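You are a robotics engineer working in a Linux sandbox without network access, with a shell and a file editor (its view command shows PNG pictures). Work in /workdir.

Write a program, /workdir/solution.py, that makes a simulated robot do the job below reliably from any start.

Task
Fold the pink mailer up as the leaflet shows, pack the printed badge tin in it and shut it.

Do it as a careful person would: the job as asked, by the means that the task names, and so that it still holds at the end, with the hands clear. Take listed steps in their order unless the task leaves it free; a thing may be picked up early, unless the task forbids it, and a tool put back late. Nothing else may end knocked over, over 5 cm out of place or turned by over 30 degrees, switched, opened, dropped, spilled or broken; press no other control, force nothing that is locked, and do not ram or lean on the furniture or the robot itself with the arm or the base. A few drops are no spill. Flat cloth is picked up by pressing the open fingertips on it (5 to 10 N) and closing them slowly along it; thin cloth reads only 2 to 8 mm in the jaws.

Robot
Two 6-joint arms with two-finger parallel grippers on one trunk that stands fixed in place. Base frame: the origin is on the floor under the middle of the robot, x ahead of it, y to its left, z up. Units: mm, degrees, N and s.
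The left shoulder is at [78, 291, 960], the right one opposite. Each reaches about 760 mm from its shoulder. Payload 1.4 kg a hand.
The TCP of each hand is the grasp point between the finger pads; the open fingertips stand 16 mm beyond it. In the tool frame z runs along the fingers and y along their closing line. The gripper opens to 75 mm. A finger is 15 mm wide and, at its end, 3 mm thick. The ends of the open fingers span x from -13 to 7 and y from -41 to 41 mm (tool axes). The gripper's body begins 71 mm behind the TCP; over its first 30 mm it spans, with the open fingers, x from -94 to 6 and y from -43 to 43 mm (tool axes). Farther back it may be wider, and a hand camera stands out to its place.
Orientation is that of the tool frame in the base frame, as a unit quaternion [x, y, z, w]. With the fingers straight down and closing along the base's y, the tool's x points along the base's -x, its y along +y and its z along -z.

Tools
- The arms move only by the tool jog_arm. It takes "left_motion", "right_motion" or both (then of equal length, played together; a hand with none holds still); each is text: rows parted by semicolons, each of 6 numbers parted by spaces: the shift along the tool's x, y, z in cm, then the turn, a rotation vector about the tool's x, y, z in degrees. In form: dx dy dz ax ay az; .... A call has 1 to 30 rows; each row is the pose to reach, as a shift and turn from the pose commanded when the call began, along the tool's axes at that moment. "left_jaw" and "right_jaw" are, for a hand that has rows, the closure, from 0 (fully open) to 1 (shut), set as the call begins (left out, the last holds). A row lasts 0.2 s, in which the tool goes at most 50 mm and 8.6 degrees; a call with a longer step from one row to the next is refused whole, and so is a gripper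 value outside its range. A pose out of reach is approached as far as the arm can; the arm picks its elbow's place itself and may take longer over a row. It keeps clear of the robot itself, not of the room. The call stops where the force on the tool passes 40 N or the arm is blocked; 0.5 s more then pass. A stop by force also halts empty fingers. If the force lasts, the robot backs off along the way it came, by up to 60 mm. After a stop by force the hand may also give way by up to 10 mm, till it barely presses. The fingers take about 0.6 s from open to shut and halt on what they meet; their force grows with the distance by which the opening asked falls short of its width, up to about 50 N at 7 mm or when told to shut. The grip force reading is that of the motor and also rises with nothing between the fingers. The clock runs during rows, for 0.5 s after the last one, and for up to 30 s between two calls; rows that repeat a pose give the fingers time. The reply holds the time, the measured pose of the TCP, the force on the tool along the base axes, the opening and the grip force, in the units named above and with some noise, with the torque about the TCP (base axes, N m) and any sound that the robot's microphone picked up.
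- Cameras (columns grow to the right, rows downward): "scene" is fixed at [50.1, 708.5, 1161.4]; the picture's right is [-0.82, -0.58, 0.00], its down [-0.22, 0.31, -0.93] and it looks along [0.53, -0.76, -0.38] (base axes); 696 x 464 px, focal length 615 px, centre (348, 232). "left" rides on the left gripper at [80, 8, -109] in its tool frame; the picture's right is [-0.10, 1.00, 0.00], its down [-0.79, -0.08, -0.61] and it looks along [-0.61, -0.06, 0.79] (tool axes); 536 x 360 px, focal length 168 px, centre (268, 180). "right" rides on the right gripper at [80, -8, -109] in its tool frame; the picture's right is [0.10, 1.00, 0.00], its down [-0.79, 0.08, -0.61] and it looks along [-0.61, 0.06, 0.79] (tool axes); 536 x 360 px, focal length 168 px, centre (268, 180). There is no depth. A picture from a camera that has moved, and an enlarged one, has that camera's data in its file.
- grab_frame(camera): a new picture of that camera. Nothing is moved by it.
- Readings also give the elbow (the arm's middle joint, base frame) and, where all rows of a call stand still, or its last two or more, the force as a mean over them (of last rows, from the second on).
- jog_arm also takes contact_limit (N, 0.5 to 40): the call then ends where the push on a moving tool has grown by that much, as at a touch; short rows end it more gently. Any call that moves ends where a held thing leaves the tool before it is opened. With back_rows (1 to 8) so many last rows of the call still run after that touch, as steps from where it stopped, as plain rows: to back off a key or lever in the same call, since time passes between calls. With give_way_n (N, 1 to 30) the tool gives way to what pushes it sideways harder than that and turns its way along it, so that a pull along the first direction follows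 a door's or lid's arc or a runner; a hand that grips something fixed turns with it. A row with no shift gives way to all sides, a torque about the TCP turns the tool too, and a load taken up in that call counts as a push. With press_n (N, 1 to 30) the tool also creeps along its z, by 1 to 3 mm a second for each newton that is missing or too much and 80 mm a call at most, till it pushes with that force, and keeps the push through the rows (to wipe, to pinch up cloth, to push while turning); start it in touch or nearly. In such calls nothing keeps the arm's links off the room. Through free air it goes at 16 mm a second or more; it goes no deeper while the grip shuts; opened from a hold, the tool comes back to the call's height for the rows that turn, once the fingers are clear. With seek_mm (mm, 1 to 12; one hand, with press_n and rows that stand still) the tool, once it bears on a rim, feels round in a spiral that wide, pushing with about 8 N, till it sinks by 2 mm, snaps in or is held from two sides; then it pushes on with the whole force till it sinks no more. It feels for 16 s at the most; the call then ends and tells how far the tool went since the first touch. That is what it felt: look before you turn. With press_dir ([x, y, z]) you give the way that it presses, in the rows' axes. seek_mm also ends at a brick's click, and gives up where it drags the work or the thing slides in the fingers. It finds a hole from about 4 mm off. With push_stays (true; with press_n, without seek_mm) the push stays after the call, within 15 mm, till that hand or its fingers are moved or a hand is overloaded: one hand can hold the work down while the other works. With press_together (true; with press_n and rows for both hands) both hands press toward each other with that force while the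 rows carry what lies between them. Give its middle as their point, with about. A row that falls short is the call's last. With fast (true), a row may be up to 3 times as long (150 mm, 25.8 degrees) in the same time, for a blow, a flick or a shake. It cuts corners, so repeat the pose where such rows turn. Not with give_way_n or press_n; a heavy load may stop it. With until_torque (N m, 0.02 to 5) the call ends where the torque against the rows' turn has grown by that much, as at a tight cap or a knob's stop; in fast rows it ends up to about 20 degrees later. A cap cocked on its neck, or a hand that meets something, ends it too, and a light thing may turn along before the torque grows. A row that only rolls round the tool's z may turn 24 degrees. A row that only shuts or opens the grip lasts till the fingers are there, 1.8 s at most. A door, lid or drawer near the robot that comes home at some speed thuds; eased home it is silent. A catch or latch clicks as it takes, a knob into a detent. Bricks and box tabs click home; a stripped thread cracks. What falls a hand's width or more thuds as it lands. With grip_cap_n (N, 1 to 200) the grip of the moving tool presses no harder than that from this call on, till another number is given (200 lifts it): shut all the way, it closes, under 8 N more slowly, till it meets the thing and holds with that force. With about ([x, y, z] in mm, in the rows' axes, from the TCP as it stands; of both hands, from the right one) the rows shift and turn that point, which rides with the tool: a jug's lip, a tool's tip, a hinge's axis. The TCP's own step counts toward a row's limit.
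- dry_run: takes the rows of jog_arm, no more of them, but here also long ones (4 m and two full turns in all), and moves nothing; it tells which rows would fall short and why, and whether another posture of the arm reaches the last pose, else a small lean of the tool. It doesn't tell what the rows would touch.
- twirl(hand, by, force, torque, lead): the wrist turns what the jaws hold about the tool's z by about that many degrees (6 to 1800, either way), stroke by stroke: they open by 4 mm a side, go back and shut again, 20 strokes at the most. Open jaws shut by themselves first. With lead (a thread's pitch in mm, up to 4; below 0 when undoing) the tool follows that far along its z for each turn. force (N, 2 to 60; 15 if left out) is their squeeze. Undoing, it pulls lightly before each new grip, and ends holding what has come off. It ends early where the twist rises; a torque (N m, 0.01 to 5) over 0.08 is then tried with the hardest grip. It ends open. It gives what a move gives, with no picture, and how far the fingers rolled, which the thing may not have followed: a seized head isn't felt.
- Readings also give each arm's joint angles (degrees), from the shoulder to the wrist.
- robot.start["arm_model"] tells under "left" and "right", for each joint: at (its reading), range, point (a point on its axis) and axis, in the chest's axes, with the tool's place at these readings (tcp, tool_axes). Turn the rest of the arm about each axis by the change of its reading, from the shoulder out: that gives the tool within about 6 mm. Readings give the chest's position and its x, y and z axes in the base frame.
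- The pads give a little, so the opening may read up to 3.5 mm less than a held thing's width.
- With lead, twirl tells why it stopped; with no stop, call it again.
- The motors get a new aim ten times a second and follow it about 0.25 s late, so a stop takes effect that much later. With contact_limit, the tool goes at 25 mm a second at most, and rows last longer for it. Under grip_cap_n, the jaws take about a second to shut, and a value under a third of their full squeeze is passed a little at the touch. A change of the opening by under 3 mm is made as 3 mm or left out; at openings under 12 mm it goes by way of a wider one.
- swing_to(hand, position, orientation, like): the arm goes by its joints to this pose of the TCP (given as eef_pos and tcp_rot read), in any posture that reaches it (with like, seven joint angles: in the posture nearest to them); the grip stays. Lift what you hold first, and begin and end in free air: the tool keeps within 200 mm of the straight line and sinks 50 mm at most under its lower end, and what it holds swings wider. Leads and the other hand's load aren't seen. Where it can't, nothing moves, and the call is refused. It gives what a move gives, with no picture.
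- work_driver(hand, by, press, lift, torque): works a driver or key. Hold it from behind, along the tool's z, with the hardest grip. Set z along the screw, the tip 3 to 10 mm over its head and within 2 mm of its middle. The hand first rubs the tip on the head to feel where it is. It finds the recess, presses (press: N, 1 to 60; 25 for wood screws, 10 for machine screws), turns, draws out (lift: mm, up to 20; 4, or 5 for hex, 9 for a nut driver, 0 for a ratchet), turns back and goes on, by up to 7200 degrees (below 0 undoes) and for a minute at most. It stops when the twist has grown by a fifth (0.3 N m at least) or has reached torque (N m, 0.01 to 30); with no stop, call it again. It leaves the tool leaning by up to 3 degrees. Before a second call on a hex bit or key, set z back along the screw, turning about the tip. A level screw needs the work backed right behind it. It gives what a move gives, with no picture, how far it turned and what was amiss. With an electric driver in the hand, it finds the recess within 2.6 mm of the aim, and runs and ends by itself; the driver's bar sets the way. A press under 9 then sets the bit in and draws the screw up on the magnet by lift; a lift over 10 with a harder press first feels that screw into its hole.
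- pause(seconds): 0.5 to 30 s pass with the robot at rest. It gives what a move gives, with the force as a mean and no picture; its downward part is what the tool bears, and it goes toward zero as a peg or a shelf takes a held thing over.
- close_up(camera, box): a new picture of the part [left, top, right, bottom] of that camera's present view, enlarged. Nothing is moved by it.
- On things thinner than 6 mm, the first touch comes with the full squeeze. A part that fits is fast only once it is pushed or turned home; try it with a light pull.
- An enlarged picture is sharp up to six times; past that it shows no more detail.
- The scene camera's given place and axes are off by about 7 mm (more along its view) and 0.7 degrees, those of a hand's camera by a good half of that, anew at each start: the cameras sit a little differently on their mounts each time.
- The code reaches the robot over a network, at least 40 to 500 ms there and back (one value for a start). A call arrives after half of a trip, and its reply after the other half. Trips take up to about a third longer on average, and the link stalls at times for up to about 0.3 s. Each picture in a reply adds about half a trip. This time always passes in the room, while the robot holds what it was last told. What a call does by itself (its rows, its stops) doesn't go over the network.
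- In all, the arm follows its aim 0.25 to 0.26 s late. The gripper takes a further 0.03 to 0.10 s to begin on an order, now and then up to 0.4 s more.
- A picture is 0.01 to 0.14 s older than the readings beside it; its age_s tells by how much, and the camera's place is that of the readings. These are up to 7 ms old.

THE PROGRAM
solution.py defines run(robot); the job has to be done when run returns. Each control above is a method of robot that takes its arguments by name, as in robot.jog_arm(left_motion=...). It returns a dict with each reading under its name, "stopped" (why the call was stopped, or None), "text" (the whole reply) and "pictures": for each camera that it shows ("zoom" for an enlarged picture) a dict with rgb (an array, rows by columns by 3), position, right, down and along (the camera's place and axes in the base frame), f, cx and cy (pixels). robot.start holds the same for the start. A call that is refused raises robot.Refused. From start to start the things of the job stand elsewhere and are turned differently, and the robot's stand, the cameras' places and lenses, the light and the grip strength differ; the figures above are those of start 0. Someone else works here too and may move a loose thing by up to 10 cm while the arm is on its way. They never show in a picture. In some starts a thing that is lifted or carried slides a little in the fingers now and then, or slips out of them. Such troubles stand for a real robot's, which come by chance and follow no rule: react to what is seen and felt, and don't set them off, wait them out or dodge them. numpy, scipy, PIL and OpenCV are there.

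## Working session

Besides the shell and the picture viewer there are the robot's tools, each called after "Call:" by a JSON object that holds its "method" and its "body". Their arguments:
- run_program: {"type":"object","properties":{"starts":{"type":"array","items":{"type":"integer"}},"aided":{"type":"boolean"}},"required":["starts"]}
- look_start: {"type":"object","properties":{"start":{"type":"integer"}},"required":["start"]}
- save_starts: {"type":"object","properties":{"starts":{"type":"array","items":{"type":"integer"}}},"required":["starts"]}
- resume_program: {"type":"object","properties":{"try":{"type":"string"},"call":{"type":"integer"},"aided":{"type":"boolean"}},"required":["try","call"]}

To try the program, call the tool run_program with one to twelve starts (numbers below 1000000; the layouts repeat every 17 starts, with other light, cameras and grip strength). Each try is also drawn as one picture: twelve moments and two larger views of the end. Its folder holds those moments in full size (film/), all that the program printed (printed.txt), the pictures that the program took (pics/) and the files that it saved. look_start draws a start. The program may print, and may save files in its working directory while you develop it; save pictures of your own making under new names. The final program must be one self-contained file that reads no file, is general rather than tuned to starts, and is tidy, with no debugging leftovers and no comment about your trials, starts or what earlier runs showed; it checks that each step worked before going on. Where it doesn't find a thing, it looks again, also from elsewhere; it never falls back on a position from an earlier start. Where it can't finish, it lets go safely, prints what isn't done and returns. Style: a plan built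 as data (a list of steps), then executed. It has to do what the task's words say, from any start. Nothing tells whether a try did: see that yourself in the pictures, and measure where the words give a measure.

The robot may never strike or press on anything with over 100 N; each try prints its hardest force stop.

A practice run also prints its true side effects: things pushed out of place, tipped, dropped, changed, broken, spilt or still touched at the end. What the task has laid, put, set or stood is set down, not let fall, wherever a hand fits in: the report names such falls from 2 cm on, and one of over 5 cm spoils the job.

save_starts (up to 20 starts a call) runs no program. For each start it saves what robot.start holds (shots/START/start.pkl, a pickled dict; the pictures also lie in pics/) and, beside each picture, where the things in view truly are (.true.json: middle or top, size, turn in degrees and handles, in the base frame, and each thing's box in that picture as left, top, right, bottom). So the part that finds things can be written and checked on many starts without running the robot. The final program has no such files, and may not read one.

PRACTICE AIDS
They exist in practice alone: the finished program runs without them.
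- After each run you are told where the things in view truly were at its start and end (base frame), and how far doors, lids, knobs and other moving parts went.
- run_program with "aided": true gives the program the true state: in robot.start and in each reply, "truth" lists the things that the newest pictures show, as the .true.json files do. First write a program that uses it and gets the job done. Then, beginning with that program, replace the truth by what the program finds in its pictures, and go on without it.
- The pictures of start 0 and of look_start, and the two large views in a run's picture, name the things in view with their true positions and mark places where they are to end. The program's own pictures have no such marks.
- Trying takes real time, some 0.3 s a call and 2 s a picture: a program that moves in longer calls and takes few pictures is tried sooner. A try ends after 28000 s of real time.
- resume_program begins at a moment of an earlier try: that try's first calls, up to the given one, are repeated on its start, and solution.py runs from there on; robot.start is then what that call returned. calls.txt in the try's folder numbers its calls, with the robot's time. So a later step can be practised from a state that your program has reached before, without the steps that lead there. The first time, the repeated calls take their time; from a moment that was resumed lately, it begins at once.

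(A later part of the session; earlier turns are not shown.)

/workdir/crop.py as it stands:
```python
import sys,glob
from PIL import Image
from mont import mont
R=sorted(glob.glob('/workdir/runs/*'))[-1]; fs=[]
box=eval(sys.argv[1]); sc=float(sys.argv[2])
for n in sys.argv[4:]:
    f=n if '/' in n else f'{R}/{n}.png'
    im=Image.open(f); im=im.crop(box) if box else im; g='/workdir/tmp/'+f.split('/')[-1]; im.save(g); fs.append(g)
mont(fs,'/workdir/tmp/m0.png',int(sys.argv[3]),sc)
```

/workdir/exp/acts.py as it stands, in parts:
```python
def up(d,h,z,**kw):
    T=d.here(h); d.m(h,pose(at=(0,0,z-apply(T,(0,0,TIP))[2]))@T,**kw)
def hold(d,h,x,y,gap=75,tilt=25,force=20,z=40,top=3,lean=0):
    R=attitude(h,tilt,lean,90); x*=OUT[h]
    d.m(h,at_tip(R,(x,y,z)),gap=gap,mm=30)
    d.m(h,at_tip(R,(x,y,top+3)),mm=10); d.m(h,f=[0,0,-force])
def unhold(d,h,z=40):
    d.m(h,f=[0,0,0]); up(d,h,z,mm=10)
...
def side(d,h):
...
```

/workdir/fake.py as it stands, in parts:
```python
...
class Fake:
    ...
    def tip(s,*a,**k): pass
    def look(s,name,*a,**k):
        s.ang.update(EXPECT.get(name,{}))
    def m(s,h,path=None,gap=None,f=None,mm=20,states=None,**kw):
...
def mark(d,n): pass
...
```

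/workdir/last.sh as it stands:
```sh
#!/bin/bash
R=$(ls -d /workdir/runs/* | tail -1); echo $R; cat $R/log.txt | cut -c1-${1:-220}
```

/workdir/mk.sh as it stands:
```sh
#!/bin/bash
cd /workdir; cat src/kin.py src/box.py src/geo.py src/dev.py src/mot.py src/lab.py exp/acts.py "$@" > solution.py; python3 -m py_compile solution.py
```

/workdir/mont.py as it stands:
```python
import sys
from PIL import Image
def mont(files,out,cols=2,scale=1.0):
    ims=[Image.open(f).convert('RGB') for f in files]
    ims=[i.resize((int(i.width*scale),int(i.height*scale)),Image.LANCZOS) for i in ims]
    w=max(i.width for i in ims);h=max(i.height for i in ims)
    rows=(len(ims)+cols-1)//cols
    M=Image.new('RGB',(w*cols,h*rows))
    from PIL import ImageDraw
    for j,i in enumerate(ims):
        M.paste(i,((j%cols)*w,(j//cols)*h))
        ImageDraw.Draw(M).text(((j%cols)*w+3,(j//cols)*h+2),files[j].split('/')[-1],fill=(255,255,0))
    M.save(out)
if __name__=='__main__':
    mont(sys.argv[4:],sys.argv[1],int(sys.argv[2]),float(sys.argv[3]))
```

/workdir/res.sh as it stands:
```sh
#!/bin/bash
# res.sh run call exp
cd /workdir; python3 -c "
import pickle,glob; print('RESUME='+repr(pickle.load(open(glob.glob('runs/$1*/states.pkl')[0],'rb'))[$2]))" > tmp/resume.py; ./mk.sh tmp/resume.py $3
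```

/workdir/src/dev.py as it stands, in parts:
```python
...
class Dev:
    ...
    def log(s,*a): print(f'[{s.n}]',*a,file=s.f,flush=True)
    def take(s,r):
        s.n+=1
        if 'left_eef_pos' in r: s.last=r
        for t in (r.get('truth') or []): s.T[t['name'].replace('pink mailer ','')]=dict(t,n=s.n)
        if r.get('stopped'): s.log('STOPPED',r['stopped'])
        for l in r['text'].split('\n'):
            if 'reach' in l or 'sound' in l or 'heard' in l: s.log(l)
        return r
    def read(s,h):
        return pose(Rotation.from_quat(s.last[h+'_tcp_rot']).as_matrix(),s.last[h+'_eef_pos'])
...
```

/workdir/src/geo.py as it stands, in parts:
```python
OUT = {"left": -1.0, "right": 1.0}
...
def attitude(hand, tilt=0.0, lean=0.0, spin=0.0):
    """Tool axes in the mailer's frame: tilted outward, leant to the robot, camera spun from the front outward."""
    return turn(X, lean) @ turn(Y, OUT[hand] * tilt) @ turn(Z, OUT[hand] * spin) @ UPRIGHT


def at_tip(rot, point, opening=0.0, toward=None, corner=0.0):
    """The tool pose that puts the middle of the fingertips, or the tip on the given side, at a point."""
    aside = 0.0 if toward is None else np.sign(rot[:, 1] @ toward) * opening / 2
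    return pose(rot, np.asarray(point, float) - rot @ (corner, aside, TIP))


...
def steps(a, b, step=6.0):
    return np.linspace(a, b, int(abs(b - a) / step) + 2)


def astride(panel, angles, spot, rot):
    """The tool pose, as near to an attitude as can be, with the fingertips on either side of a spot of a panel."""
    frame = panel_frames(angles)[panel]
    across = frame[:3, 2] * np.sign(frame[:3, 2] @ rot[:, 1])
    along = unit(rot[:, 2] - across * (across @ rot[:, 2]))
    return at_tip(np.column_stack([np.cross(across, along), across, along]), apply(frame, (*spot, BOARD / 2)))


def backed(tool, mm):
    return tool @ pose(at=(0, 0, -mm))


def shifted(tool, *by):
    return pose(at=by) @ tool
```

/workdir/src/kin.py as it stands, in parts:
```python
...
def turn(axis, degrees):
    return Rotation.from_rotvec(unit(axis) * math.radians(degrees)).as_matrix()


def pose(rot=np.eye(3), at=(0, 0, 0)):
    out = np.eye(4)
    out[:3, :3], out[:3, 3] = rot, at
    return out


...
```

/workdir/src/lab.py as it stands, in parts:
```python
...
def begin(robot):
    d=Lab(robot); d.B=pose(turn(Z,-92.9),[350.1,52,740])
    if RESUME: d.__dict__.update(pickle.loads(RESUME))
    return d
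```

View /workdir/runs/037_start10/film.png

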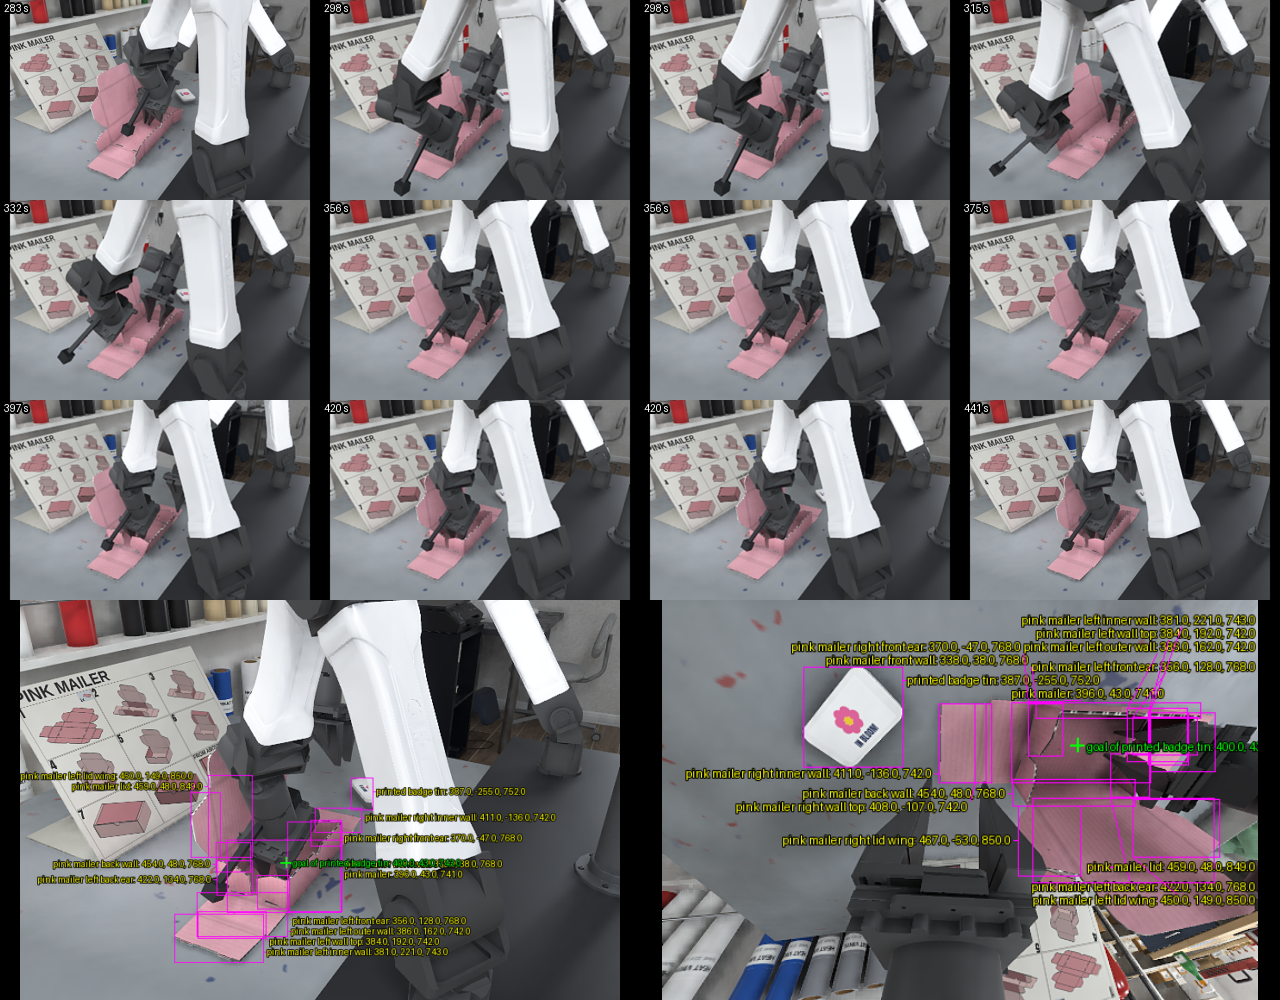

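```bash
cd /workdir && python3 crop.py None 1.5 2 squared_r peeled_r; cat runs/037_start10/calls.txt | tail -30 | cut -c1-200
```

```text
184 381.2 s grab_frame
185 381.9 s close_up
186 382.7 s grab_frame
187 383.5 s grab_frame
188 385.3 s pause
189 387.9 s jog_arm
190 389.0 s jog_arm
191 390.2 s jog_arm
192 391.4 s jog_arm
193 394.5 s jog_arm
194 397.2 s jog_arm
195 399.3 s jog_arm
196 402.6 s jog_arm
197 404.3 s jog_arm
198 408.4 s jog_arm
199 410.2 s jog_arm
200 414.2 s jog_arm
201 416.6 s jog_arm
202 417.0 s grab_frame
203 417.7 s grab_frame
204 420.5 s jog_arm
205 421.9 s jog_arm
206 423.5 s jog_arm
207 426.2 s jog_arm
208 432.6 s jog_arm
209 434.4 s jog_arm
210 437.5 s jog_arm
211 437.9 s grab_frame
212 438.7 s grab_frame
213 440.4 s pause
```

View /workdir/tmp/m0.png

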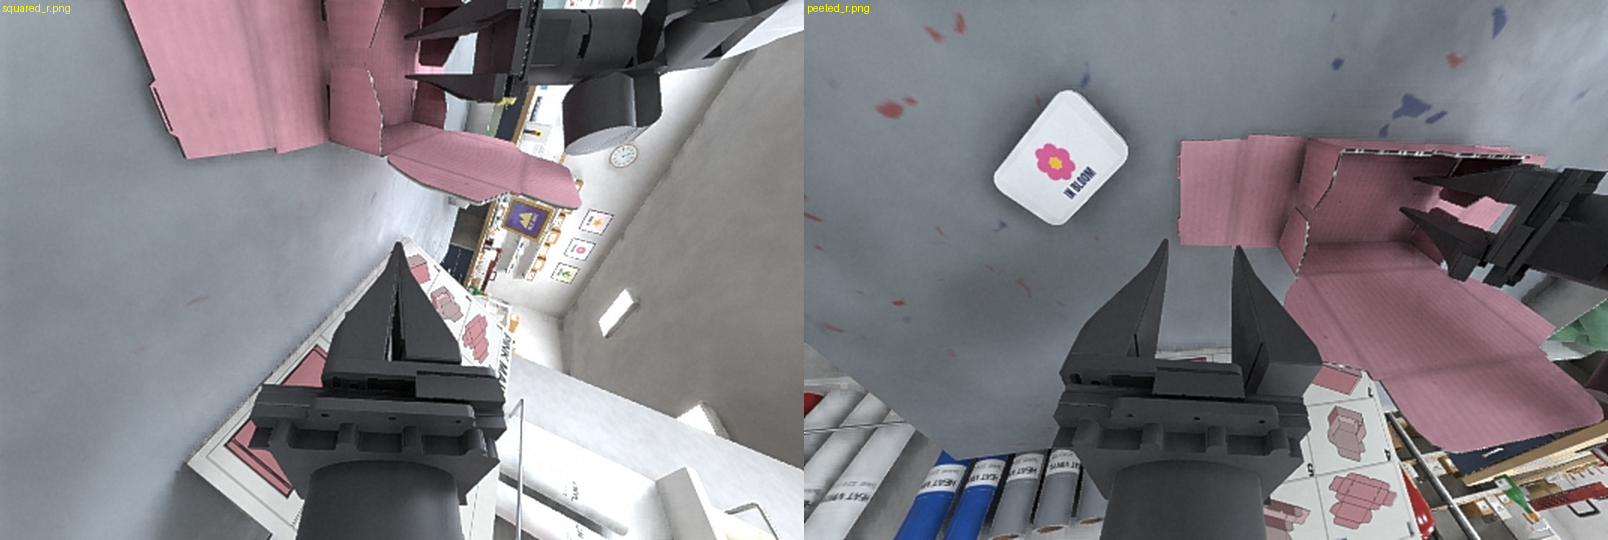

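```bash
cd /workdir && cat fake.py; cat >> exp/acts.py <<'E'
def rock(d,h,top=55):
    s=OUT[h]; o=h+' outer'; G=astride('front',d.ang,(s*35,-84),attitude(h,-5,0,90)); c=np.array([s*93.2,0,0])
    P=lambda a:pose(turn(Y,s*a),c)@pose(at=-c)@G
    d.m(h,backed(G,55),gap=40); d.m(h,G,mm=12); d.m(h,gap=0); d.tip(d.B,h,'pinched')
    d.m(h,[P(a) for a in steps(0,top,5)],mm=8,f=-Z*2); d.tip(d.B,h,'top'); d.look('rock',[h,'zoom'],keep=False)
    d.m(h,[P(a) for a in steps(top,0,6)],mm=10,f=Z*0); d.m(h,gap=40); d.m(h,backed(G,55)); d.look('rocked')
def park(d,h):
    s=OUT[h]; up(d,h,90); d.m(h,at_tip(attitude(h,25,0,90),(s*190,-40,130)))
E
cat > exp/e12.py <<'E'
def run(robot):
    d=begin(robot)
    unhold(d,'left'); park(d,'left'); park(d,'right')
    rock(d,'left'); park(d,'left'); rock(d,'right'); park(d,'right')
    hold(d,'left',42,-8,gap=30,tilt=30,force=22,lean=7,z=70); d.look('held'); mark(d,'rocked')
    h='right'; d.m(h,at_tip(attitude(h,20),(230,0,110))); side(d,h); mark(d,'side')
E
./res.sh 037 213 exp/e12.py
```

```text
import sys
exec(''.join(open(f'src/{n}.py').read() for n in 'kin box geo dev shape'.split())+open('exp/acts.py').read())
NF=len(FING)*2
def nm(i): return ('tip' if FING[i%len(FING),2]>5 else 'fing') if i<NF else 'rail' if i<NF+42 else 'mot' if i<NF+46 else 'cam' if i<NF+55 else 'arm'
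def card_gap(S,ang):
    out={}
    for k,F in panel_frames(ang).items():
        p=apply(inv(F),S[:,:3]); o=PANELS[k][3]; a=o[:,None];e=np.roll(o,-1,0)[:,None]-a
        t=np.clip(((p[:,:2]-a)*e).sum(-1)/(e*e).sum(-1),0,1); d2=np.linalg.norm(p[:,:2]-a-t[...,None]*e,axis=-1).min(0)*~inside(o,p)
        d=np.hypot(d2,p[:,2]-1.4)-1.4-S[:,3]; out[k]=d
    return out
class Fake:
    def __init__(s,B,ang={}):
        s.B=B;s.ang=dict(ang);s.opening={'left':75,'right':75}
        s.aim={h:pose(HAND_DOWN,[330,SIDE[h]*330,900]) for h in SIDE}; s.last={}
    def here(s,h): return inv(s.B)@s.aim[h]
    def log(s,*a): print(*a)
    def tip(s,*a,**k): pass
    def look(s,name,*a,**k):
        s.ang.update(EXPECT.get(name,{}))
    def m(s,h,path=None,gap=None,f=None,mm=20,states=None,**kw):
        if gap is not None: s.opening[h]=gap
        if path is None: path=[s.here(h)]
        if isinstance(path,np.ndarray): path=[path]
        Ts=[];St=[]
        for i,p in enumerate(path):
            T=s.B@p; k=1 if states else int(max(np.divide(globals()['gap'](s.aim[h],T),(8,6))))+1
            Ts+=[between(s.aim[h],T,(j+1)/k) for j in range(k)]; St+=[states[i] if states else s.ang]*k; s.aim[h]=T
        w={};hit={}
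        def lo(k,v,x=''):
            if k not in w or v<w[k][0]: w[k]=(v,x)
        for i,(T,a) in enumerate(zip(Ts,St)):
            q,m=joints(h,T); lo('jm',m,'q%d'%np.minimum(q-JOINT_RANGE[:,0],JOINT_RANGE[:,1]-q).argmin()); S=hand_spheres(h,T,s.opening[h])
            lo('hub',apply(T,WRIST_IN_TOOL)[0]);lo('cam',apply(T,(88,0,-120))[0])
            up=S[:,2]-S[:,3]-740; up[[j for j in range(NF) if FING[j%len(FING),2]>-15]]=99; lo('tab',up.min(),nm(up.argmin()))
            o=OTHER[h];A={h:T,o:s.aim[o]};g=arms_gap(A['left'],s.opening['left'],A['right'],s.opening['right']);lo('arms',g[0],nm(g[1][0])+'/'+nm(g[1][1]))
            S[:,:3]=apply(inv(s.B),S[:,:3])
            if states:
                S2=hand_spheres(o,s.aim[o],s.opening[o]); S2[:,:3]=apply(inv(s.B),S2[:,:3])
                for k,dd in card_gap(S2,a).items():
                    for j in np.where(dd<5)[0]:
                        key='OTHER '+k+':'+nm(j); v=hit.setdefault(key,[99,i,i]); v[0]=min(v[0],dd[j]); v[2]=i
            for k,dd in card_gap(S,a).items():
                for j in np.where(dd<5)[0]:
                    key=k+':'+nm(j); v=hit.setdefault(key,[99,i,i]); v[0]=min(v[0],dd[j]); v[2]=i
        lim={'jm':12,'hub':275,'cam':200,'tab':10,'arms':30}
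        if any(v<lim[k] for k,(v,x) in w.items()) or any(v[0]<SHOW and (not k.endswith(':tip') or (not states and f is None and mm>12)) for k,v in hit.items()): print(sys._getframe(1).f_code.co_name,sys._getframe(1).f_lineno-L0,h[0],len(Ts),' '.join(f'{k}={v:.0f}{x}' for k,(v,x) in w.items() if v<lim[k]),'|',' '.join(f'{k}={v[0]:.0f}@{v[1]}-{v[2]}' for k,v in hit.items() if not k.endswith(':tip') or (not states and f is None and mm>12)))
L0=''.join(open(f'src/{n}.py').read() for n in 'kin box geo dev shape'.split()).count('\n')
EXPECT={};SHOW=5
def mark(d,n): pass
def place(x,y=0,yaw=-90): return pose(turn(Z,yaw),[x,y,740])
if __name__=='__main__': exec(sys.argv[1])
```

```bash
cd /workdir && python3 fake.py "
E={f'{h} {w} ear':93 for h in SIDE for w in ('front','back')}
d=Fake(place(396,43,-85),dict(front=87,back=86,**E))
park(d,'left');park(d,'right');rock(d,'left');park(d,'left');rock(d,'right')
"
```

```text
rock 121 l 1  | front:tip=-1@0-0 front:fing=-1@0-0
rock 122 l 13  | front:fing=-2@0-6
rock 123 l 11  | front:fing=-2@5-10
rock 121 r 1  | front:tip=-1@0-0 front:fing=-1@0-0
rock 122 r 13  | front:fing=-2@0-6
rock 123 r 11  | front:fing=-2@5-10
```

Call:
{"method": "resume_program", "body": {"try": "037_start10", "call": 213, "aided": true}}

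```text
start 10: the program ran to its end; ended at 564 s after 70 calls; force stops 0; side effects: shop mailer is still touched; picture: runs/038_start10/film.png
truly, at the start (base frame, mm): pink mailer middle [350.0, 52.0, 741.0], turned -93.0 degrees; printed badge tin middle [387.0, -255.0, 752.0], turned 137.0 degrees; pink mailer inside top [354.0, 52.0, 743.0], turned -93.0 degrees; pink mailer front wall middle [267.0, 56.0, 741.0], turned to 0.0 degrees (shut 90.0, open 0.0); pink mailer right inner wall middle [341.0, -127.0, 741.0], turned to 0.0 degrees (shut 90.0, open 0.0); pink mailer left outer wall middle [356.0, 172.0, 741.0], turned to -0.0 degrees (shut 90.0, open 0.0); pink mailer left front ear middle [274.0, 171.0, 741.0], turned to -0.0 degrees (shut 90.0, open 0.0); pink mailer right wall top middle [343.0, -98.0, 741.0], turned to 0.0 degrees (shut 90.0, open 0.0); pink mailer back wall middle [433.0, 48.0, 741.0], turned to -0.0 degrees (shut 90.0, open 0.0); pink mailer left wall top middle [357.0, 202.0, 741.0], turned to 0.0 degrees (shut 90.0, open 0.0); pink mailer right outer wall middle [344.0, -68.0, 741.0], turned to -0.0 degrees (shut 90.0, open 0.0); pink mailer left back ear middle [437.0, 163.0, 741.0], turned to 0.0 degrees (shut 90.0, open 0.0); pink mailer right front ear middle [263.0, -58.0, 741.0], turned to -0.0 degrees (shut 90.0, open 0.0); pink mailer left inner wall middle [359.0, 231.0, 741.0], turned to 0.0 degrees (shut 90.0, open 0.0); pink mailer right back ear middle [426.0, -66.0, 741.0], turned to 0.0 degrees (shut 90.0, open 0.0); pink mailer lid middle [514.0, 44.0, 741.0], turned to -0.0 degrees (shut 90.0, open 0.0)
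truly, at the end (base frame, mm): pink mailer middle [393.0, 43.0, 741.0], turned -85.0 degrees; printed badge tin middle [387.0, -255.0, 752.0], turned 137.0 degrees; pink mailer inside top [397.0, 43.0, 743.0], turned -85.0 degrees; pink mailer left front ear middle [352.0, 128.0, 768.0], turned to 93.3 degrees (shut 90.0, open 0.0); pink mailer right wall top middle [402.0, -47.0, 796.0], turned to 69.6 degrees (shut 90.0, open 0.0); pink mailer left back ear middle [418.0, 135.0, 768.0], turned to 91.1 degrees (shut 90.0, open 0.0); pink mailer right front ear middle [369.0, -50.0, 768.0], turned to 89.5 degrees (shut 90.0, open 0.0); pink mailer left outer wall middle [382.0, 160.0, 753.0], turned to 26.6 degrees (shut 90.0, open 0.0); pink mailer front wall middle [336.0, 37.0, 768.0], turned to 86.6 degrees (shut 90.0, open 0.0); pink mailer right inner wall middle [401.0, -43.0, 771.0], turned to 108.7 degrees (shut 90.0, open 0.0); pink mailer right outer wall middle [402.0, -50.0, 768.0], turned to 89.8 degrees (shut 90.0, open 0.0); pink mailer back wall middle [451.0, 48.0, 768.0], turned to 86.3 degrees (shut 90.0, open 0.0); pink mailer left wall top middle [380.0, 186.0, 767.0], turned to 1.0 degrees (shut 90.0, open 0.0); pink mailer right lid wing middle [466.0, -52.0, 850.0], turned to 1.4 degrees (shut 90.0, open 0.0); pink mailer left inner wall middle [377.0, 212.0, 781.0], turned to 1.0 degrees (shut 90.0, open 0.0); pink mailer lid middle [457.0, 49.0, 849.0], turned to -0.1 degrees (shut 90.0, open 0.0)
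truly, parts that move: pink mailer front wall turns from 90 (shut) to 0 (open) degrees: 0 at the start, 0 to 92.4 on the way, 86.6 at the end; pink mailer right inner wall turns from 90 (shut) to 0 (open) degrees: 0 at the start, -0.3 to 110 on the way, 108.7 at the end; pink mailer left outer wall turns from 90 (shut) to 0 (open) degrees: -0 at the start, -0 to 55.1 on the way, 26.6 at the end; pink mailer left front ear turns from 90 (shut) to 0 (open) degrees: -0 at the start, -0 to 94.2 on the way, 93.3 at the end; pink mailer right wall top turns from 90 (shut) to 0 (open) degrees: 0 at the start, -0.3 to 98.5 on the way, 69.6 at the end; pink mailer back wall turns from 90 (shut) to 0 (open) degrees: -0 at the start, -0 to 89.9 on the way, 86.3 at the end; pink mailer left wall top turns from 90 (shut) to 0 (open) degrees: 0 at the start, 0 to 1 on the way, 1 at the end; pink mailer right outer wall turns from 90 (shut) to 0 (open) degrees: -0 at the start, -0 to 90.6 on the way, 89.8 at the end
```

```bash
cd /workdir && ./last.sh
```

```text
/workdir/runs/038_start10
[222] pinched l aim [-35.  -57.8  28.9] err [-0.5  0.5 -1.4] F [-0.  -0.3  2. ] gap 2.5
[223] top l aim [-83.5 -57.8  64.2] err [-1.2  0.  -1.9] F [0.1 0.9 3.8] gap 2.3
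[225] rock BOX [395.5  80.1] -79.0 z 818.0 tilt 55 front=86 back=86 lfe=93 lbe=91 lo=55 lt=1 li=1 rfe=95 rbe=93
[230] rocked BOX [394.7  43. ] -85.2 z 741.0 tilt 0 front=87 back=86 tuck=-1 lfe=93 lbe=91 lo=27 lt=1 rfe=95 rw=1
[235] pinched r aim [ 35.  -57.9  28.9] err [ 0.  -0.1  0.2] F [-0.7  0.1  2.7] gap 2.3
[236] top r aim [ 83.5 -57.9  64.2] err [ 0.5 -0.6  1.2] F [-1.6  2.1  0.4] gap 2.3
[238] rock BOX [397.1 -10.1] -86.9 z 818.0 tilt 55 front=86 back=85 lfe=93 lbe=91 lo=27 lt=1 rfe=94 rbe=92 rw=1 ro=55
[243] rocked BOX [393.  43.] -84.7 z 741.0 tilt 0 front=87 back=85 lfe=93 lo=27 lt=1 li=1 rfe=94 rbe=92 rw=1 ro=27 rt=1
[250] held BOX [392.9  42.9] -84.8 z 741.0 tilt 0 front=87 back=85 lfe=93 lbe=91 lo=27 lt=1 li=1 rfe=94 rbe=92 rt=1
[251] MARK rocked
[255]  r aim [127.6   1.4 100. ] err [-4.6  0.4 -0.4] F [2.6 0.6 0.7] gap 62.3
[257] s90 BOX [393.  43.] -84.6 z 741.0 tilt 0 front=87 back=85 lfe=93 lbe=91 lo=27 lt=1 li=1 rfe=94 rbe=92 rw=1 ro=89 rt=7 ri=6
[258]  r aim [94.2  0.  91.5] err [-2.  -0.5 -2.9] F [ 4.2 -2.5  2.1] gap 62.3
[260] s135 BOX [393.1  42.8] -84.7 z 741.0 tilt 0 front=87 back=85 lfe=93 lbe=91 lo=27 lt=1 rfe=94 rbe=92 rw=1 ro=91 rt=39 ri=13
[261]  r aim [78.3  0.  58.9] err [ 2.8 -1.3 -4. ] F [1.4 0.1 3.7] gap 62.3
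[263] s180 BOX [393.1  42.8] -84.7 z 741.0 tilt 0 front=87 back=85 lfe=93 lbe=91 lo=27 lt=1 rfe=94 rbe=92 rw=1 ro=91 rt=86 ri=11
[264]  r aim [83.9  0.  35.9] err [ 5.7 -1.9 -1.8] F [-0.5  0.2  4.2] gap 62.6
[266] s215 BOX [393.1  42.8] -84.7 z 741.0 tilt 0 front=87 back=86 lfe=93 lbe=91 lo=27 lt=1 li=1 rfe=94 rw=1 ro=90 rt=98 ri=32
[267]  r aim [99.2  0.  22.1] err [ 4.3 -1.7 -0.5] F [-3.3  1.7  2.2] gap 62.6
[269] s245 BOX [393.1  42.9] -84.7 z 741.0 tilt 0 front=87 back=86 lfe=93 lbe=91 lo=27 lt=1 li=1 rfe=92 rw=1 ro=90 rt=98 ri=59
[270]  r aim [90.  0. 20.] err [-6.1  1.2  3.1] F [ 1.9 -2.8  3.2] gap 29.7
[272] g30 BOX [393.1  42.3] -84.6 z 741.0 tilt 0 front=87 back=86 lfe=93 lbe=91 lo=27 lt=1 li=1 rfe=89 rw=1 ro=89 rt=97 ri=54
[273]  r aim [90.  0. 20.] err [-2.7  1.5  3.5] F [1.4 0.3 4.2] gap 17.9
[275] g14 BOX [393.1  42.5] -84.6 z 741.0 tilt 0 front=87 back=86 lfe=93 lbe=91 lo=27 lt=1 li=1 rfe=90 rw=1 ro=90 rt=80 ri=85
[276]  r aim [90.  0. 20.] err [1.4 1.6 3.4] F [ 3.5 -2.9  2.9] gap 8.7
[278] g4 BOX [393.2  43. ] -84.6 z 741.0 tilt 0 front=87 back=86 lfe=93 lbe=91 lo=27 lt=1 li=1 rfe=90 rw=1 ro=90 rt=70 ri=110
[282] side BOX [393.2  43. ] -84.6 z 741.0 tilt 0 front=87 back=86 lfe=93 lbe=91 lo=27 lt=1 li=1 rfe=90 rw=1 ro=90 rt=70 ri=109
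[283] MARK side
```

```bash
cd /workdir && python3 crop.py "(130,40,430,240)" 2.2 3 s135_r s215_r s245_r g14_r g4_r side_r; grep -i -l "click" -r runs/038_start10 | head; python3 -c "
import pickle
for n in ('g30_l','g14_l','g4_l','side_l'):
    p=pickle.load(open('runs/038_start10/'+n+'.pkl','rb')); print(n,p['last']['text'][-500:],[k for k in p['last']][:40] if n=='g4_l' else '')
"
```

```text
runs/038_start10/s90_r.pkl
g30_l ow: [194.0, 224.0, 1187.0]
right_eef_pos: [390.3, -31.9, 780.8]
right_tcp_rot: [-0.05, 0.963, 0.036, 0.261]
right_wrist_force: [-2.6, -2.1, 3.2]
right_wrist_torque: [0.04, 0.05, 0.02]
right_finger_gap: 29.7
right_finger_force: 0.3
right_joint angles: [41.9, 32.8, 0.0, 113.2, 7.2, 105.2, 32.3]
right_elbow: [181.2, -190.9, 1182.0]
right joints allow a turn about the tool's z of: [80.0, -150.0]
chest position: [-0.2, 0.1, 960.1]
chest axes: [[1.0, 0.0, 0.0003], [0.0, 1.0, 0.0], [-0.0003, 0.0, 1.0]] 
g14_l .0, -35.0, 781.1]
right_tcp_rot: [-0.046, 0.964, 0.029, 0.259]
right_wrist_force: [0.4, -1.4, 4.2]
right_mean force: [-3.06, -3.8, 4.04]
right_wrist_torque: [0.6, 0.04, 0.01]
right_finger_gap: 17.9
right_finger_force: 28.7
right_joint angles: [41.7, 32.8, 0.0, 113.0, 8.1, 105.8, 32.6]
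right_elbow: [181.8, -192.0, 1182.1]
right joints allow a turn about the tool's z of: [80.0, -150.0]
chest position: [-0.2, -0.0, 960.1]
chest axes: [[1.0, 0.0, 0.0004], [0.0, 1.0, 0.0001], [-0.0004, -0.0001, 1.0]] 
g4_l , -38.9, 780.9]
right_tcp_rot: [-0.045, 0.964, 0.021, 0.261]
right_wrist_force: [-2.6, -3.8, 2.9]
right_mean force: [-2.98, -3.2, 3.82]
right_wrist_torque: [0.11, -0.11, 0.04]
right_finger_gap: 8.7
right_finger_force: 32.9
right_joint angles: [41.6, 32.8, 0.0, 112.9, 8.6, 106.6, 32.5]
right_elbow: [181.8, -192.0, 1182.1]
right joints allow a turn about the tool's z of: [80.0, -150.0]
chest position: [-0.2, -0.0, 960.1]
chest axes: [[1.0, 0.0, 0.0004], [0.0, 1.0, 0.0001], [-0.0004, -0.0001, 1.0]] ['stopped', 'text', 't', 'left_eef_pos', 'left_tcp_rot', 'left_wrist_force', 'left_mean force', 'left_wrist_torque', 'left_finger_gap', 'left_finger_force', 'left_joint angles', 'left_elbow', 'right_eef_pos', 'right_tcp_rot', 'right_wrist_force', 'right_mean force', 'right_wrist_torque', 'right_finger_gap', 'right_finger_force', 'right_joint angles', 'right_elbow', "right joints allow a turn about the tool's z of", 'chest position', 'chest axes']
side_l : [194.1, 225.1, 1186.9]
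right_eef_pos: [356.0, -40.3, 838.1]
right_tcp_rot: [-0.052, 0.965, 0.023, 0.257]
right_wrist_force: [3.7, 3.0, -0.4]
right_wrist_torque: [0.04, -0.02, 0.06]
right_finger_gap: 44.6
right_finger_force: 0.1
right_joint angles: [44.9, 20.5, 0.0, 115.9, 18.9, 107.3, 34.9]
right_elbow: [139.9, -219.9, 1207.2]
right joints allow a turn about the tool's z of: [80.0, -160.0]
chest position: [-0.2, 0.1, 960.1]
chest axes: [[1.0, 0.0, 0.0003], [0.0, 1.0, 0.0], [-0.0003, 0.0, 1.0]] 
```

View /workdir/tmp/m0.png

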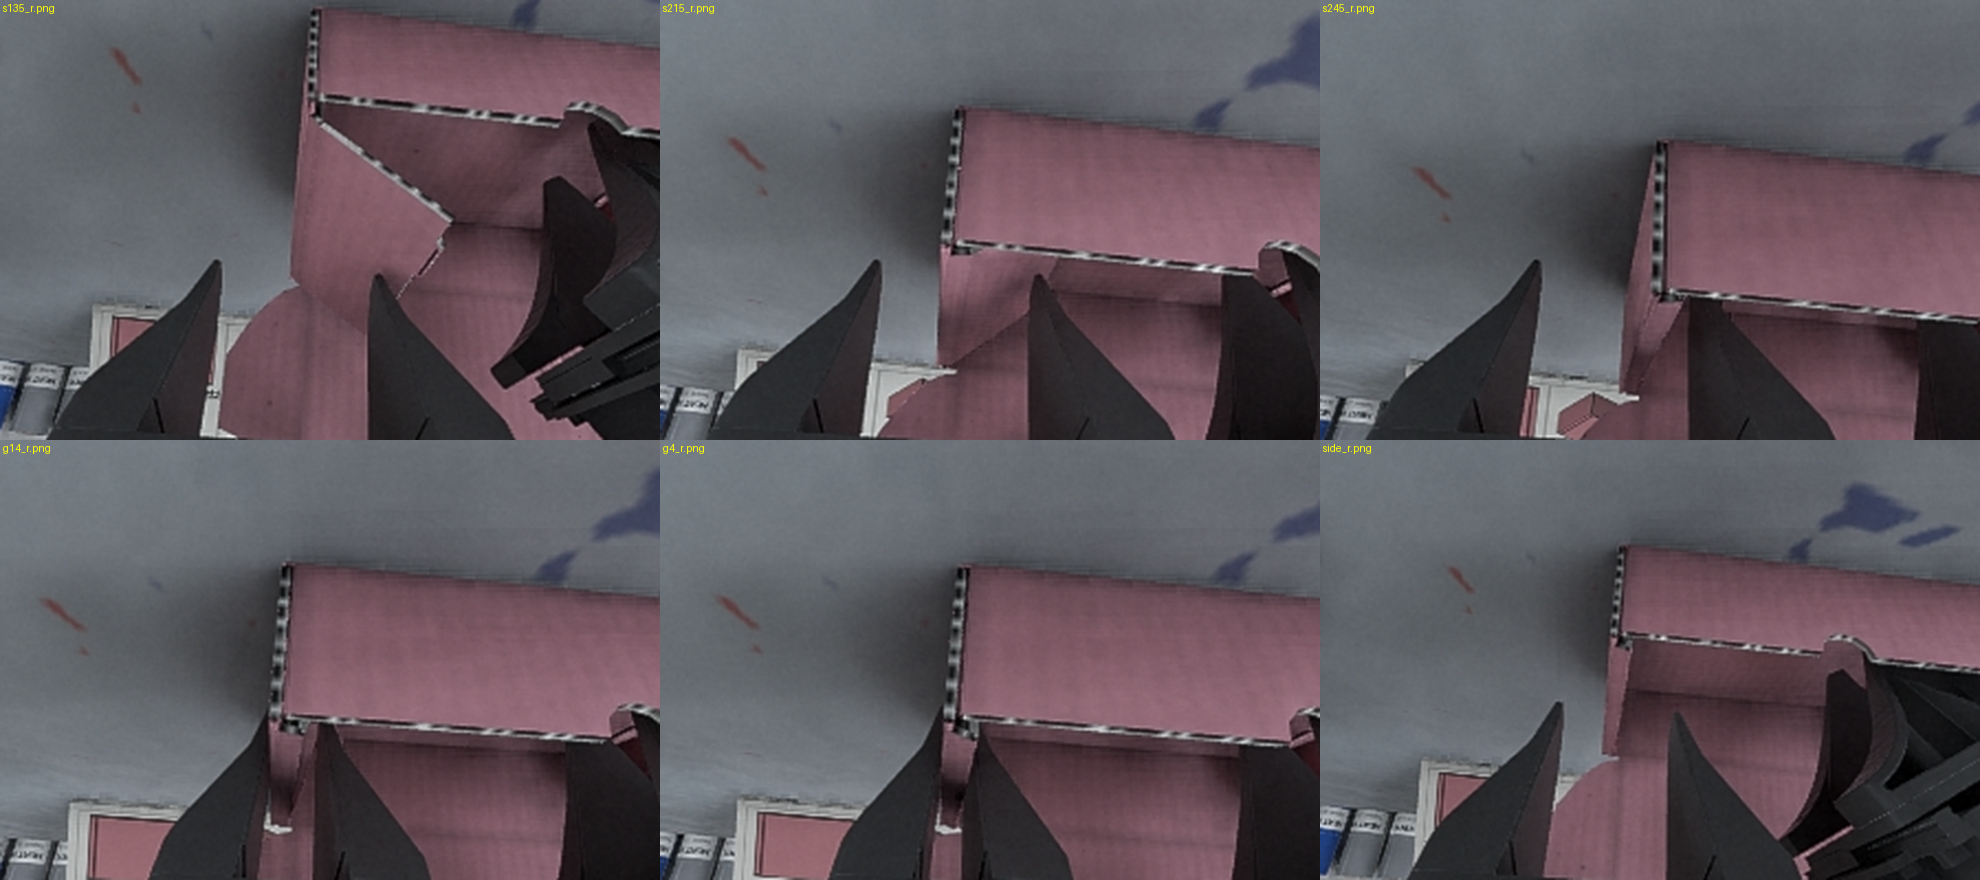

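```bash
cd /workdir
python3 - <<'E'
import re
s=open('/workdir/src/dev.py').read()
s=s.replace("""            if 'reach' in l or 'sound' in l or 'heard' in l: s.log(l)""","""            if l and not l.startswith(('left','right','chest','t:')) and 'pictures' not in r or 'reach' in l or 'sound' in l or 'heard' in l or 'click' in l: s.log(l[:200])""")
open('/workdir/src/dev.py','w').write(s)
E
python3 -c "
import pickle
p=pickle.load(open('runs/038_start10/s90_r.pkl','rb')); print(p['last']['text'][:300])"
cat >> exp/acts.py <<'E'
def seat(d,h,F=10):
    s=OUT[h]; R=attitude(h,20,0,90)
    d.m(h,at_tip(R,(s*89,-5,80)),gap=40); d.m(h,at_tip(R,(s*89,-5,59),corner=0),mm=6); d.m(h,f=-Z*F/2); d.look('seat1',keep=False); d.m(h,f=-Z*F);d.tip(d.B,h); d.look('seat2',keep=False); unhold(d,h,85); d.look('seated')
E
cat > exp/e13.py <<'E'
def run(robot):
    d=begin(robot); h='right'; s=1
    R=attitude(h,0,28)
    for x in (88,):
        d.m(h,at_tip(R,(s*x,-5,80)),gap=0); d.m(h,at_tip(R,(s*x,-5,60)),mm=6)
        for F in (3,6,12): d.m(h,f=-Z*F); d.tip(d.B,h); d.look(f'seat{F}',keep=False)
        unhold(d,h,85); d.look('seated')
    park(d,'right'); unhold(d,'left',70); park(d,'left')
    hold(d,'right',42,-8,gap=30,tilt=30,force=22,lean=7,z=70); d.look('held'); mark(d,'held')
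    h='left'; d.m(h,at_tip(attitude(h,20),(-230,0,110))); side(d,h); mark(d,'side')
E
./res.sh 038 283 exp/e13.py
```

```text
t: 527.2
left_eef_pos: [370.3, 96.9, 753.4]
left_tcp_rot: [0.663, 0.706, -0.135, 0.207]
left_wrist_force: [0.3, 1.4, 25.0]
left_wrist_torque: [-0.15, 0.18, -0.04]
left_finger_gap: 30.1
left_finger_force: 0.0
left_joint angles: [29.4, 30.5, 0.0, 125.0, 4.1, 69.6, -53.3]
left_elbow: [194.0, 224.0, 118
```

Call:
{"method": "resume_program", "body": {"try": "038_start10", "call": 283, "aided": true}}

```text
start 10: the program crashed; ended at 651 s after 52 calls; force stops 1, the hardest at 40 N; side effects: shop mailer is still touched; shop mailer left side is still touched; shop mailer left inner is still touched; picture: runs/039_start10/film.png
truly, at the start (base frame, mm): pink mailer middle [350.0, 52.0, 741.0], turned -93.0 degrees; printed badge tin middle [387.0, -255.0, 752.0], turned 137.0 degrees; pink mailer inside top [354.0, 52.0, 743.0], turned -93.0 degrees; pink mailer front wall middle [267.0, 56.0, 741.0], turned to 0.0 degrees (shut 90.0, open 0.0); pink mailer right inner wall middle [341.0, -127.0, 741.0], turned to 0.0 degrees (shut 90.0, open 0.0); pink mailer left outer wall middle [356.0, 172.0, 741.0], turned to -0.0 degrees (shut 90.0, open 0.0); pink mailer left front ear middle [274.0, 171.0, 741.0], turned to -0.0 degrees (shut 90.0, open 0.0); pink mailer right wall top middle [343.0, -98.0, 741.0], turned to 0.0 degrees (shut 90.0, open 0.0); pink mailer back wall middle [433.0, 48.0, 741.0], turned to -0.0 degrees (shut 90.0, open 0.0); pink mailer left wall top middle [357.0, 202.0, 741.0], turned to 0.0 degrees (shut 90.0, open 0.0); pink mailer right outer wall middle [344.0, -68.0, 741.0],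 turned to -0.0 degrees (shut 90.0, open 0.0); pink mailer left back ear middle [437.0, 163.0, 741.0], turned to 0.0 degrees (shut 90.0, open 0.0); pink mailer right front ear middle [263.0, -58.0, 741.0], turned to -0.0 degrees (shut 90.0, open 0.0); pink mailer left inner wall middle [359.0, 231.0, 741.0], turned to 0.0 degrees (shut 90.0, open 0.0); pink mailer right back ear middle [426.0, -66.0, 741.0], turned to 0.0 degrees (shut 90.0, open 0.0); pink mailer lid middle [514.0, 44.0, 741.0], turned to -0.0 degrees (shut 90.0, open 0.0)
truly, at the end (base frame, mm): pink mailer middle [394.0, 43.0, 741.0], turned -85.0 degrees; printed badge tin middle [387.0, -255.0, 752.0], turned 137.0 degrees; pink mailer inside top [398.0, 43.0, 743.0], turned -85.0 degrees; pink mailer left inner wall middle [386.0, 129.0, 771.0], turned to 110.5 degrees (shut 90.0, open 0.0); pink mailer left outer wall middle [385.0, 136.0, 768.0], turned to 90.0 degrees (shut 90.0, open 0.0); pink mailer left wall top middle [386.0, 132.0, 796.0], turned to 69.6 degrees (shut 90.0, open 0.0); pink mailer left front ear middle [352.0, 129.0, 768.0], turned to 89.6 degrees (shut 90.0, open 0.0); pink mailer right inner wall middle [402.0, -42.0, 771.0], turned to 107.1 degrees (shut 90.0, open 0.0); pink mailer right outer wall middle [403.0, -50.0, 768.0], turned to 89.6 degrees (shut 90.0, open 0.0); pink mailer right wall top middle [403.0, -47.0, 796.0], turned to 69.9 degrees (shut 90.0, open 0.0); pink mailer front wall middle [336.0, 37.0, 768.0], turned to 86.6 degrees (shut 90.0, open 0.0); pink mailer back wall middle [452.0, 48.0, 768.0], turned to 86.3 degrees (shut 90.0, open 0.0); pink mailer left lid wing middle [448.0, 150.0, 850.0], turned to 0.2 degrees (shut 90.0, open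 0.0); pink mailer lid middle [457.0, 49.0, 849.0], turned to -0.1 degrees (shut 90.0, open 0.0); pink mailer right lid wing middle [467.0, -52.0, 850.0], turned to 1.3 degrees (shut 90.0, open 0.0); pink mailer tuck flap middle [463.0, 49.0, 927.0], turned to -1.4 degrees (shut 90.0, open 0.0)
truly, parts that move: pink mailer front wall turns from 90 (shut) to 0 (open) degrees: 0 at the start, 0 to 87.3 on the way, 86.6 at the end; pink mailer right inner wall turns from 90 (shut) to 0 (open) degrees: 0 at the start, -0.3 to 110 on the way, 107.1 at the end; pink mailer left outer wall turns from 90 (shut) to 0 (open) degrees: -0 at the start, -0 to 90.6 on the way, 90 at the end; pink mailer left front ear turns from 90 (shut) to 0 (open) degrees: -0 at the start, -0 to 94.2 on the way, 89.6 at the end; pink mailer right wall top turns from 90 (shut) to 0 (open) degrees: 0 at the start, -0.3 to 98.5 on the way, 69.9 at the end; pink mailer back wall turns from 90 (shut) to 0 (open) degrees: -0 at the start, -0 to 86.5 on the way, 86.3 at the end; pink mailer left wall top turns from 90 (shut) to 0 (open) degrees: 0 at the start, 0 to 98 on the way, 69.6 at the end; pink mailer right outer wall turns from 90 (shut) to 0 (open) degrees: -0 at the start, -0 to 90.6 on the way, 89.6 at the end
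Traceback (most recent call last):
  File "solution.py", line 527, in run
    h='left'; d.m(h,at_tip(attitude(h,20),(-230,0,110))); side(d,h); mark(d,'side')
                                                          ~~~~^^^^^
  File "solution.py", line 504, in side
    d.m(h,gap=4); d.tip(d.B,h); d.look('g4',keep=False)
    ~~~^^^^^^^^^
  File "solution.py", line 355, in m
    return s.mv(mm=mm,**a,**kw)
           ~~~~^^^^^^^^^^^^^^^^
  File "solution.py", line 320, in mv
    if r['stopped'] or 'out of reach' in r['text']: raise SystemError('stopped')
                                                    ^^^^^^^^^^^^^^^^^^^^^^^^^^^^
SystemError: stopped
```

```bash
cd /workdir && ./last.sh
```

```text
/workdir/runs/039_start10
[286]  r aim [88. -5. 60.] err [ 0.7 -1.6  0.9] F [-1.3  0.2  5.5] gap 0.0
[288] seat3 BOX [393.2  42.9] -84.5 z 741.0 tilt 0 front=87 back=86 lfe=93 lbe=91 lo=27 lt=1 li=1 rfe=90 rbe=90 rw=1 ro=90 rt=70 ri=108
[289]  r aim [88. -5. 60.] err [ 0.5 -2.3  0. ] F [-0.1 -0.4  9.6] gap 0.0
[291] seat6 BOX [393.2  42.9] -84.5 z 741.0 tilt 0 front=87 back=86 lfe=93 lbe=91 lo=27 lt=1 li=1 rfe=90 ro=90 rt=70 ri=108
[292]  r aim [88. -5. 60.] err [ 0.4 -3.7 -1.3] F [-1.3  0.1 15.2] gap 0.0
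[294] seat12 BOX [393.2  42.9] -84.5 z 741.0 tilt 0 front=87 back=86 lfe=93 lbe=91 lo=27 lt=1 li=1 rfe=90 ro=90 rt=70 ri=108
[298] seated BOX [393.2  42.9] -84.5 z 741.0 tilt 0 front=87 back=86 lfe=93 lbe=91 lo=27 lt=1 li=1 rfe=90 rw=1 ro=90 rt=70 ri=108
[309] held BOX [393.8  43.1] -84.3 z 741.0 tilt 0 front=87 back=86 lfe=93 lbe=91 lt=1 li=1 rfe=90 rw=1 ro=90 rt=70 ri=108
[310] MARK held
[314]  l aim [-127.6    1.4  100. ] err [ 4.1  0.6 -0.5] F [-4.  -3.2 -0.6] gap 62.3
[316] s90 BOX [393.9  43.2] -84.5 z 741.0 tilt 0 front=87 back=86 lfe=93 lbe=91 lo=87 lt=7 li=6 rfe=90 ro=90 rt=70 ri=108
[317]  l aim [-94.2   0.   91.5] err [ 3.1 -0.2 -1.9] F [-1.7  0.8  1.8] gap 62.3
[319] s135 BOX [393.9  43.3] -84.4 z 741.0 tilt 0 front=87 back=86 lfe=93 lbe=91 lo=91 lt=36 li=13 rfe=90 ro=90 rt=70 ri=108
[320]  l aim [-78.3  -0.   58.9] err [-1.1 -0.9 -3.9] F [-0.  -0.4  2.8] gap 62.6
[322] s180 BOX [393.9  43.2] -84.4 z 741.0 tilt 0 front=87 back=86 lfe=93 lbe=91 lo=90 lt=83 li=11 rfe=90 ro=90 rt=70 ri=108
[323]  l aim [-83.9  -0.   35.9] err [-4.1 -2.4 -2.5] F [3.2 0.5 3.2] gap 62.6
[325] s215 BOX [393.9  43.2] -84.4 z 741.0 tilt 0 front=87 back=86 lfe=91 lbe=91 lo=89 lt=98 li=30 rfe=90 rw=1 ro=90 rt=70 ri=107
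[326]  l aim [-99.2   0.   22.1] err [-2.7 -2.2 -1.9] F [ 3.2 -0.   3.6] gap 62.6
[328] s245 BOX [393.9  43.2] -84.4 z 741.0 tilt 0 front=87 back=86 lfe=89 lbe=89 lo=89 lt=98 li=58 rfe=90 rw=1 ro=90 rt=70 ri=107
[329]  l aim [-90.  -0.  20.] err [7.2 1.2 1.8] F [-1.8 -2.   1.7] gap 29.7
[331] g30 BOX [393.8  43.1] -84.4 z 741.0 tilt 0 front=87 back=86 lfe=89 lbe=89 lo=89 lt=98 li=54 rfe=90 rw=1 ro=90 rt=70 ri=107
[332]  l aim [-90.  -0.  20.] err [4.2 1.9 1.7] F [-2.2 -2.6  4.2] gap 19.1
[334] g14 BOX [393.9  43.2] -84.4 z 741.0 tilt 0 front=87 back=86 lfe=90 lbe=90 lo=90 lt=84 li=79 rfe=90 rw=1 ro=90 rt=70 ri=107
[335] STOPPED stopped in row 1 (right hand): the force on the tool passed its limit at 40 N (the readings are from after the stop); the commanded pose is now the measured one
```

```bash
cd /workdir && cat > exp/e13.py <<'E'
def run(robot):
    d=begin(robot); h='right'; s=1
    d.m('left',f=-Z*6)
    R=attitude(h,0,28); T=at_tip(R,(s*89.5,0,20))
    d.m(h,T,gap=30,mm=10); d.m(h,gap=0); d.tip(d.B,h); d.look('p',keep=False)
    d.m(h,gap=0,grip_cap_n=6); d.tip(d.B,h); d.log(d.last[h+'_finger_force']); d.look('cap',keep=False)
    for F in (8,16): d.m(h,shifted(T,0,0,-4),f=-Z*F); d.tip(d.B,h); d.look(f'seat{F}',keep=False)
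    d.m(h,f=Z*0); d.m(h,gap=40,grip_cap_n=200); d.m(h,backed(T,70)); d.look('seated'); mark(d,'seated')
E
./res.sh 038 283 exp/e13.py
```

```text
(no output)
```

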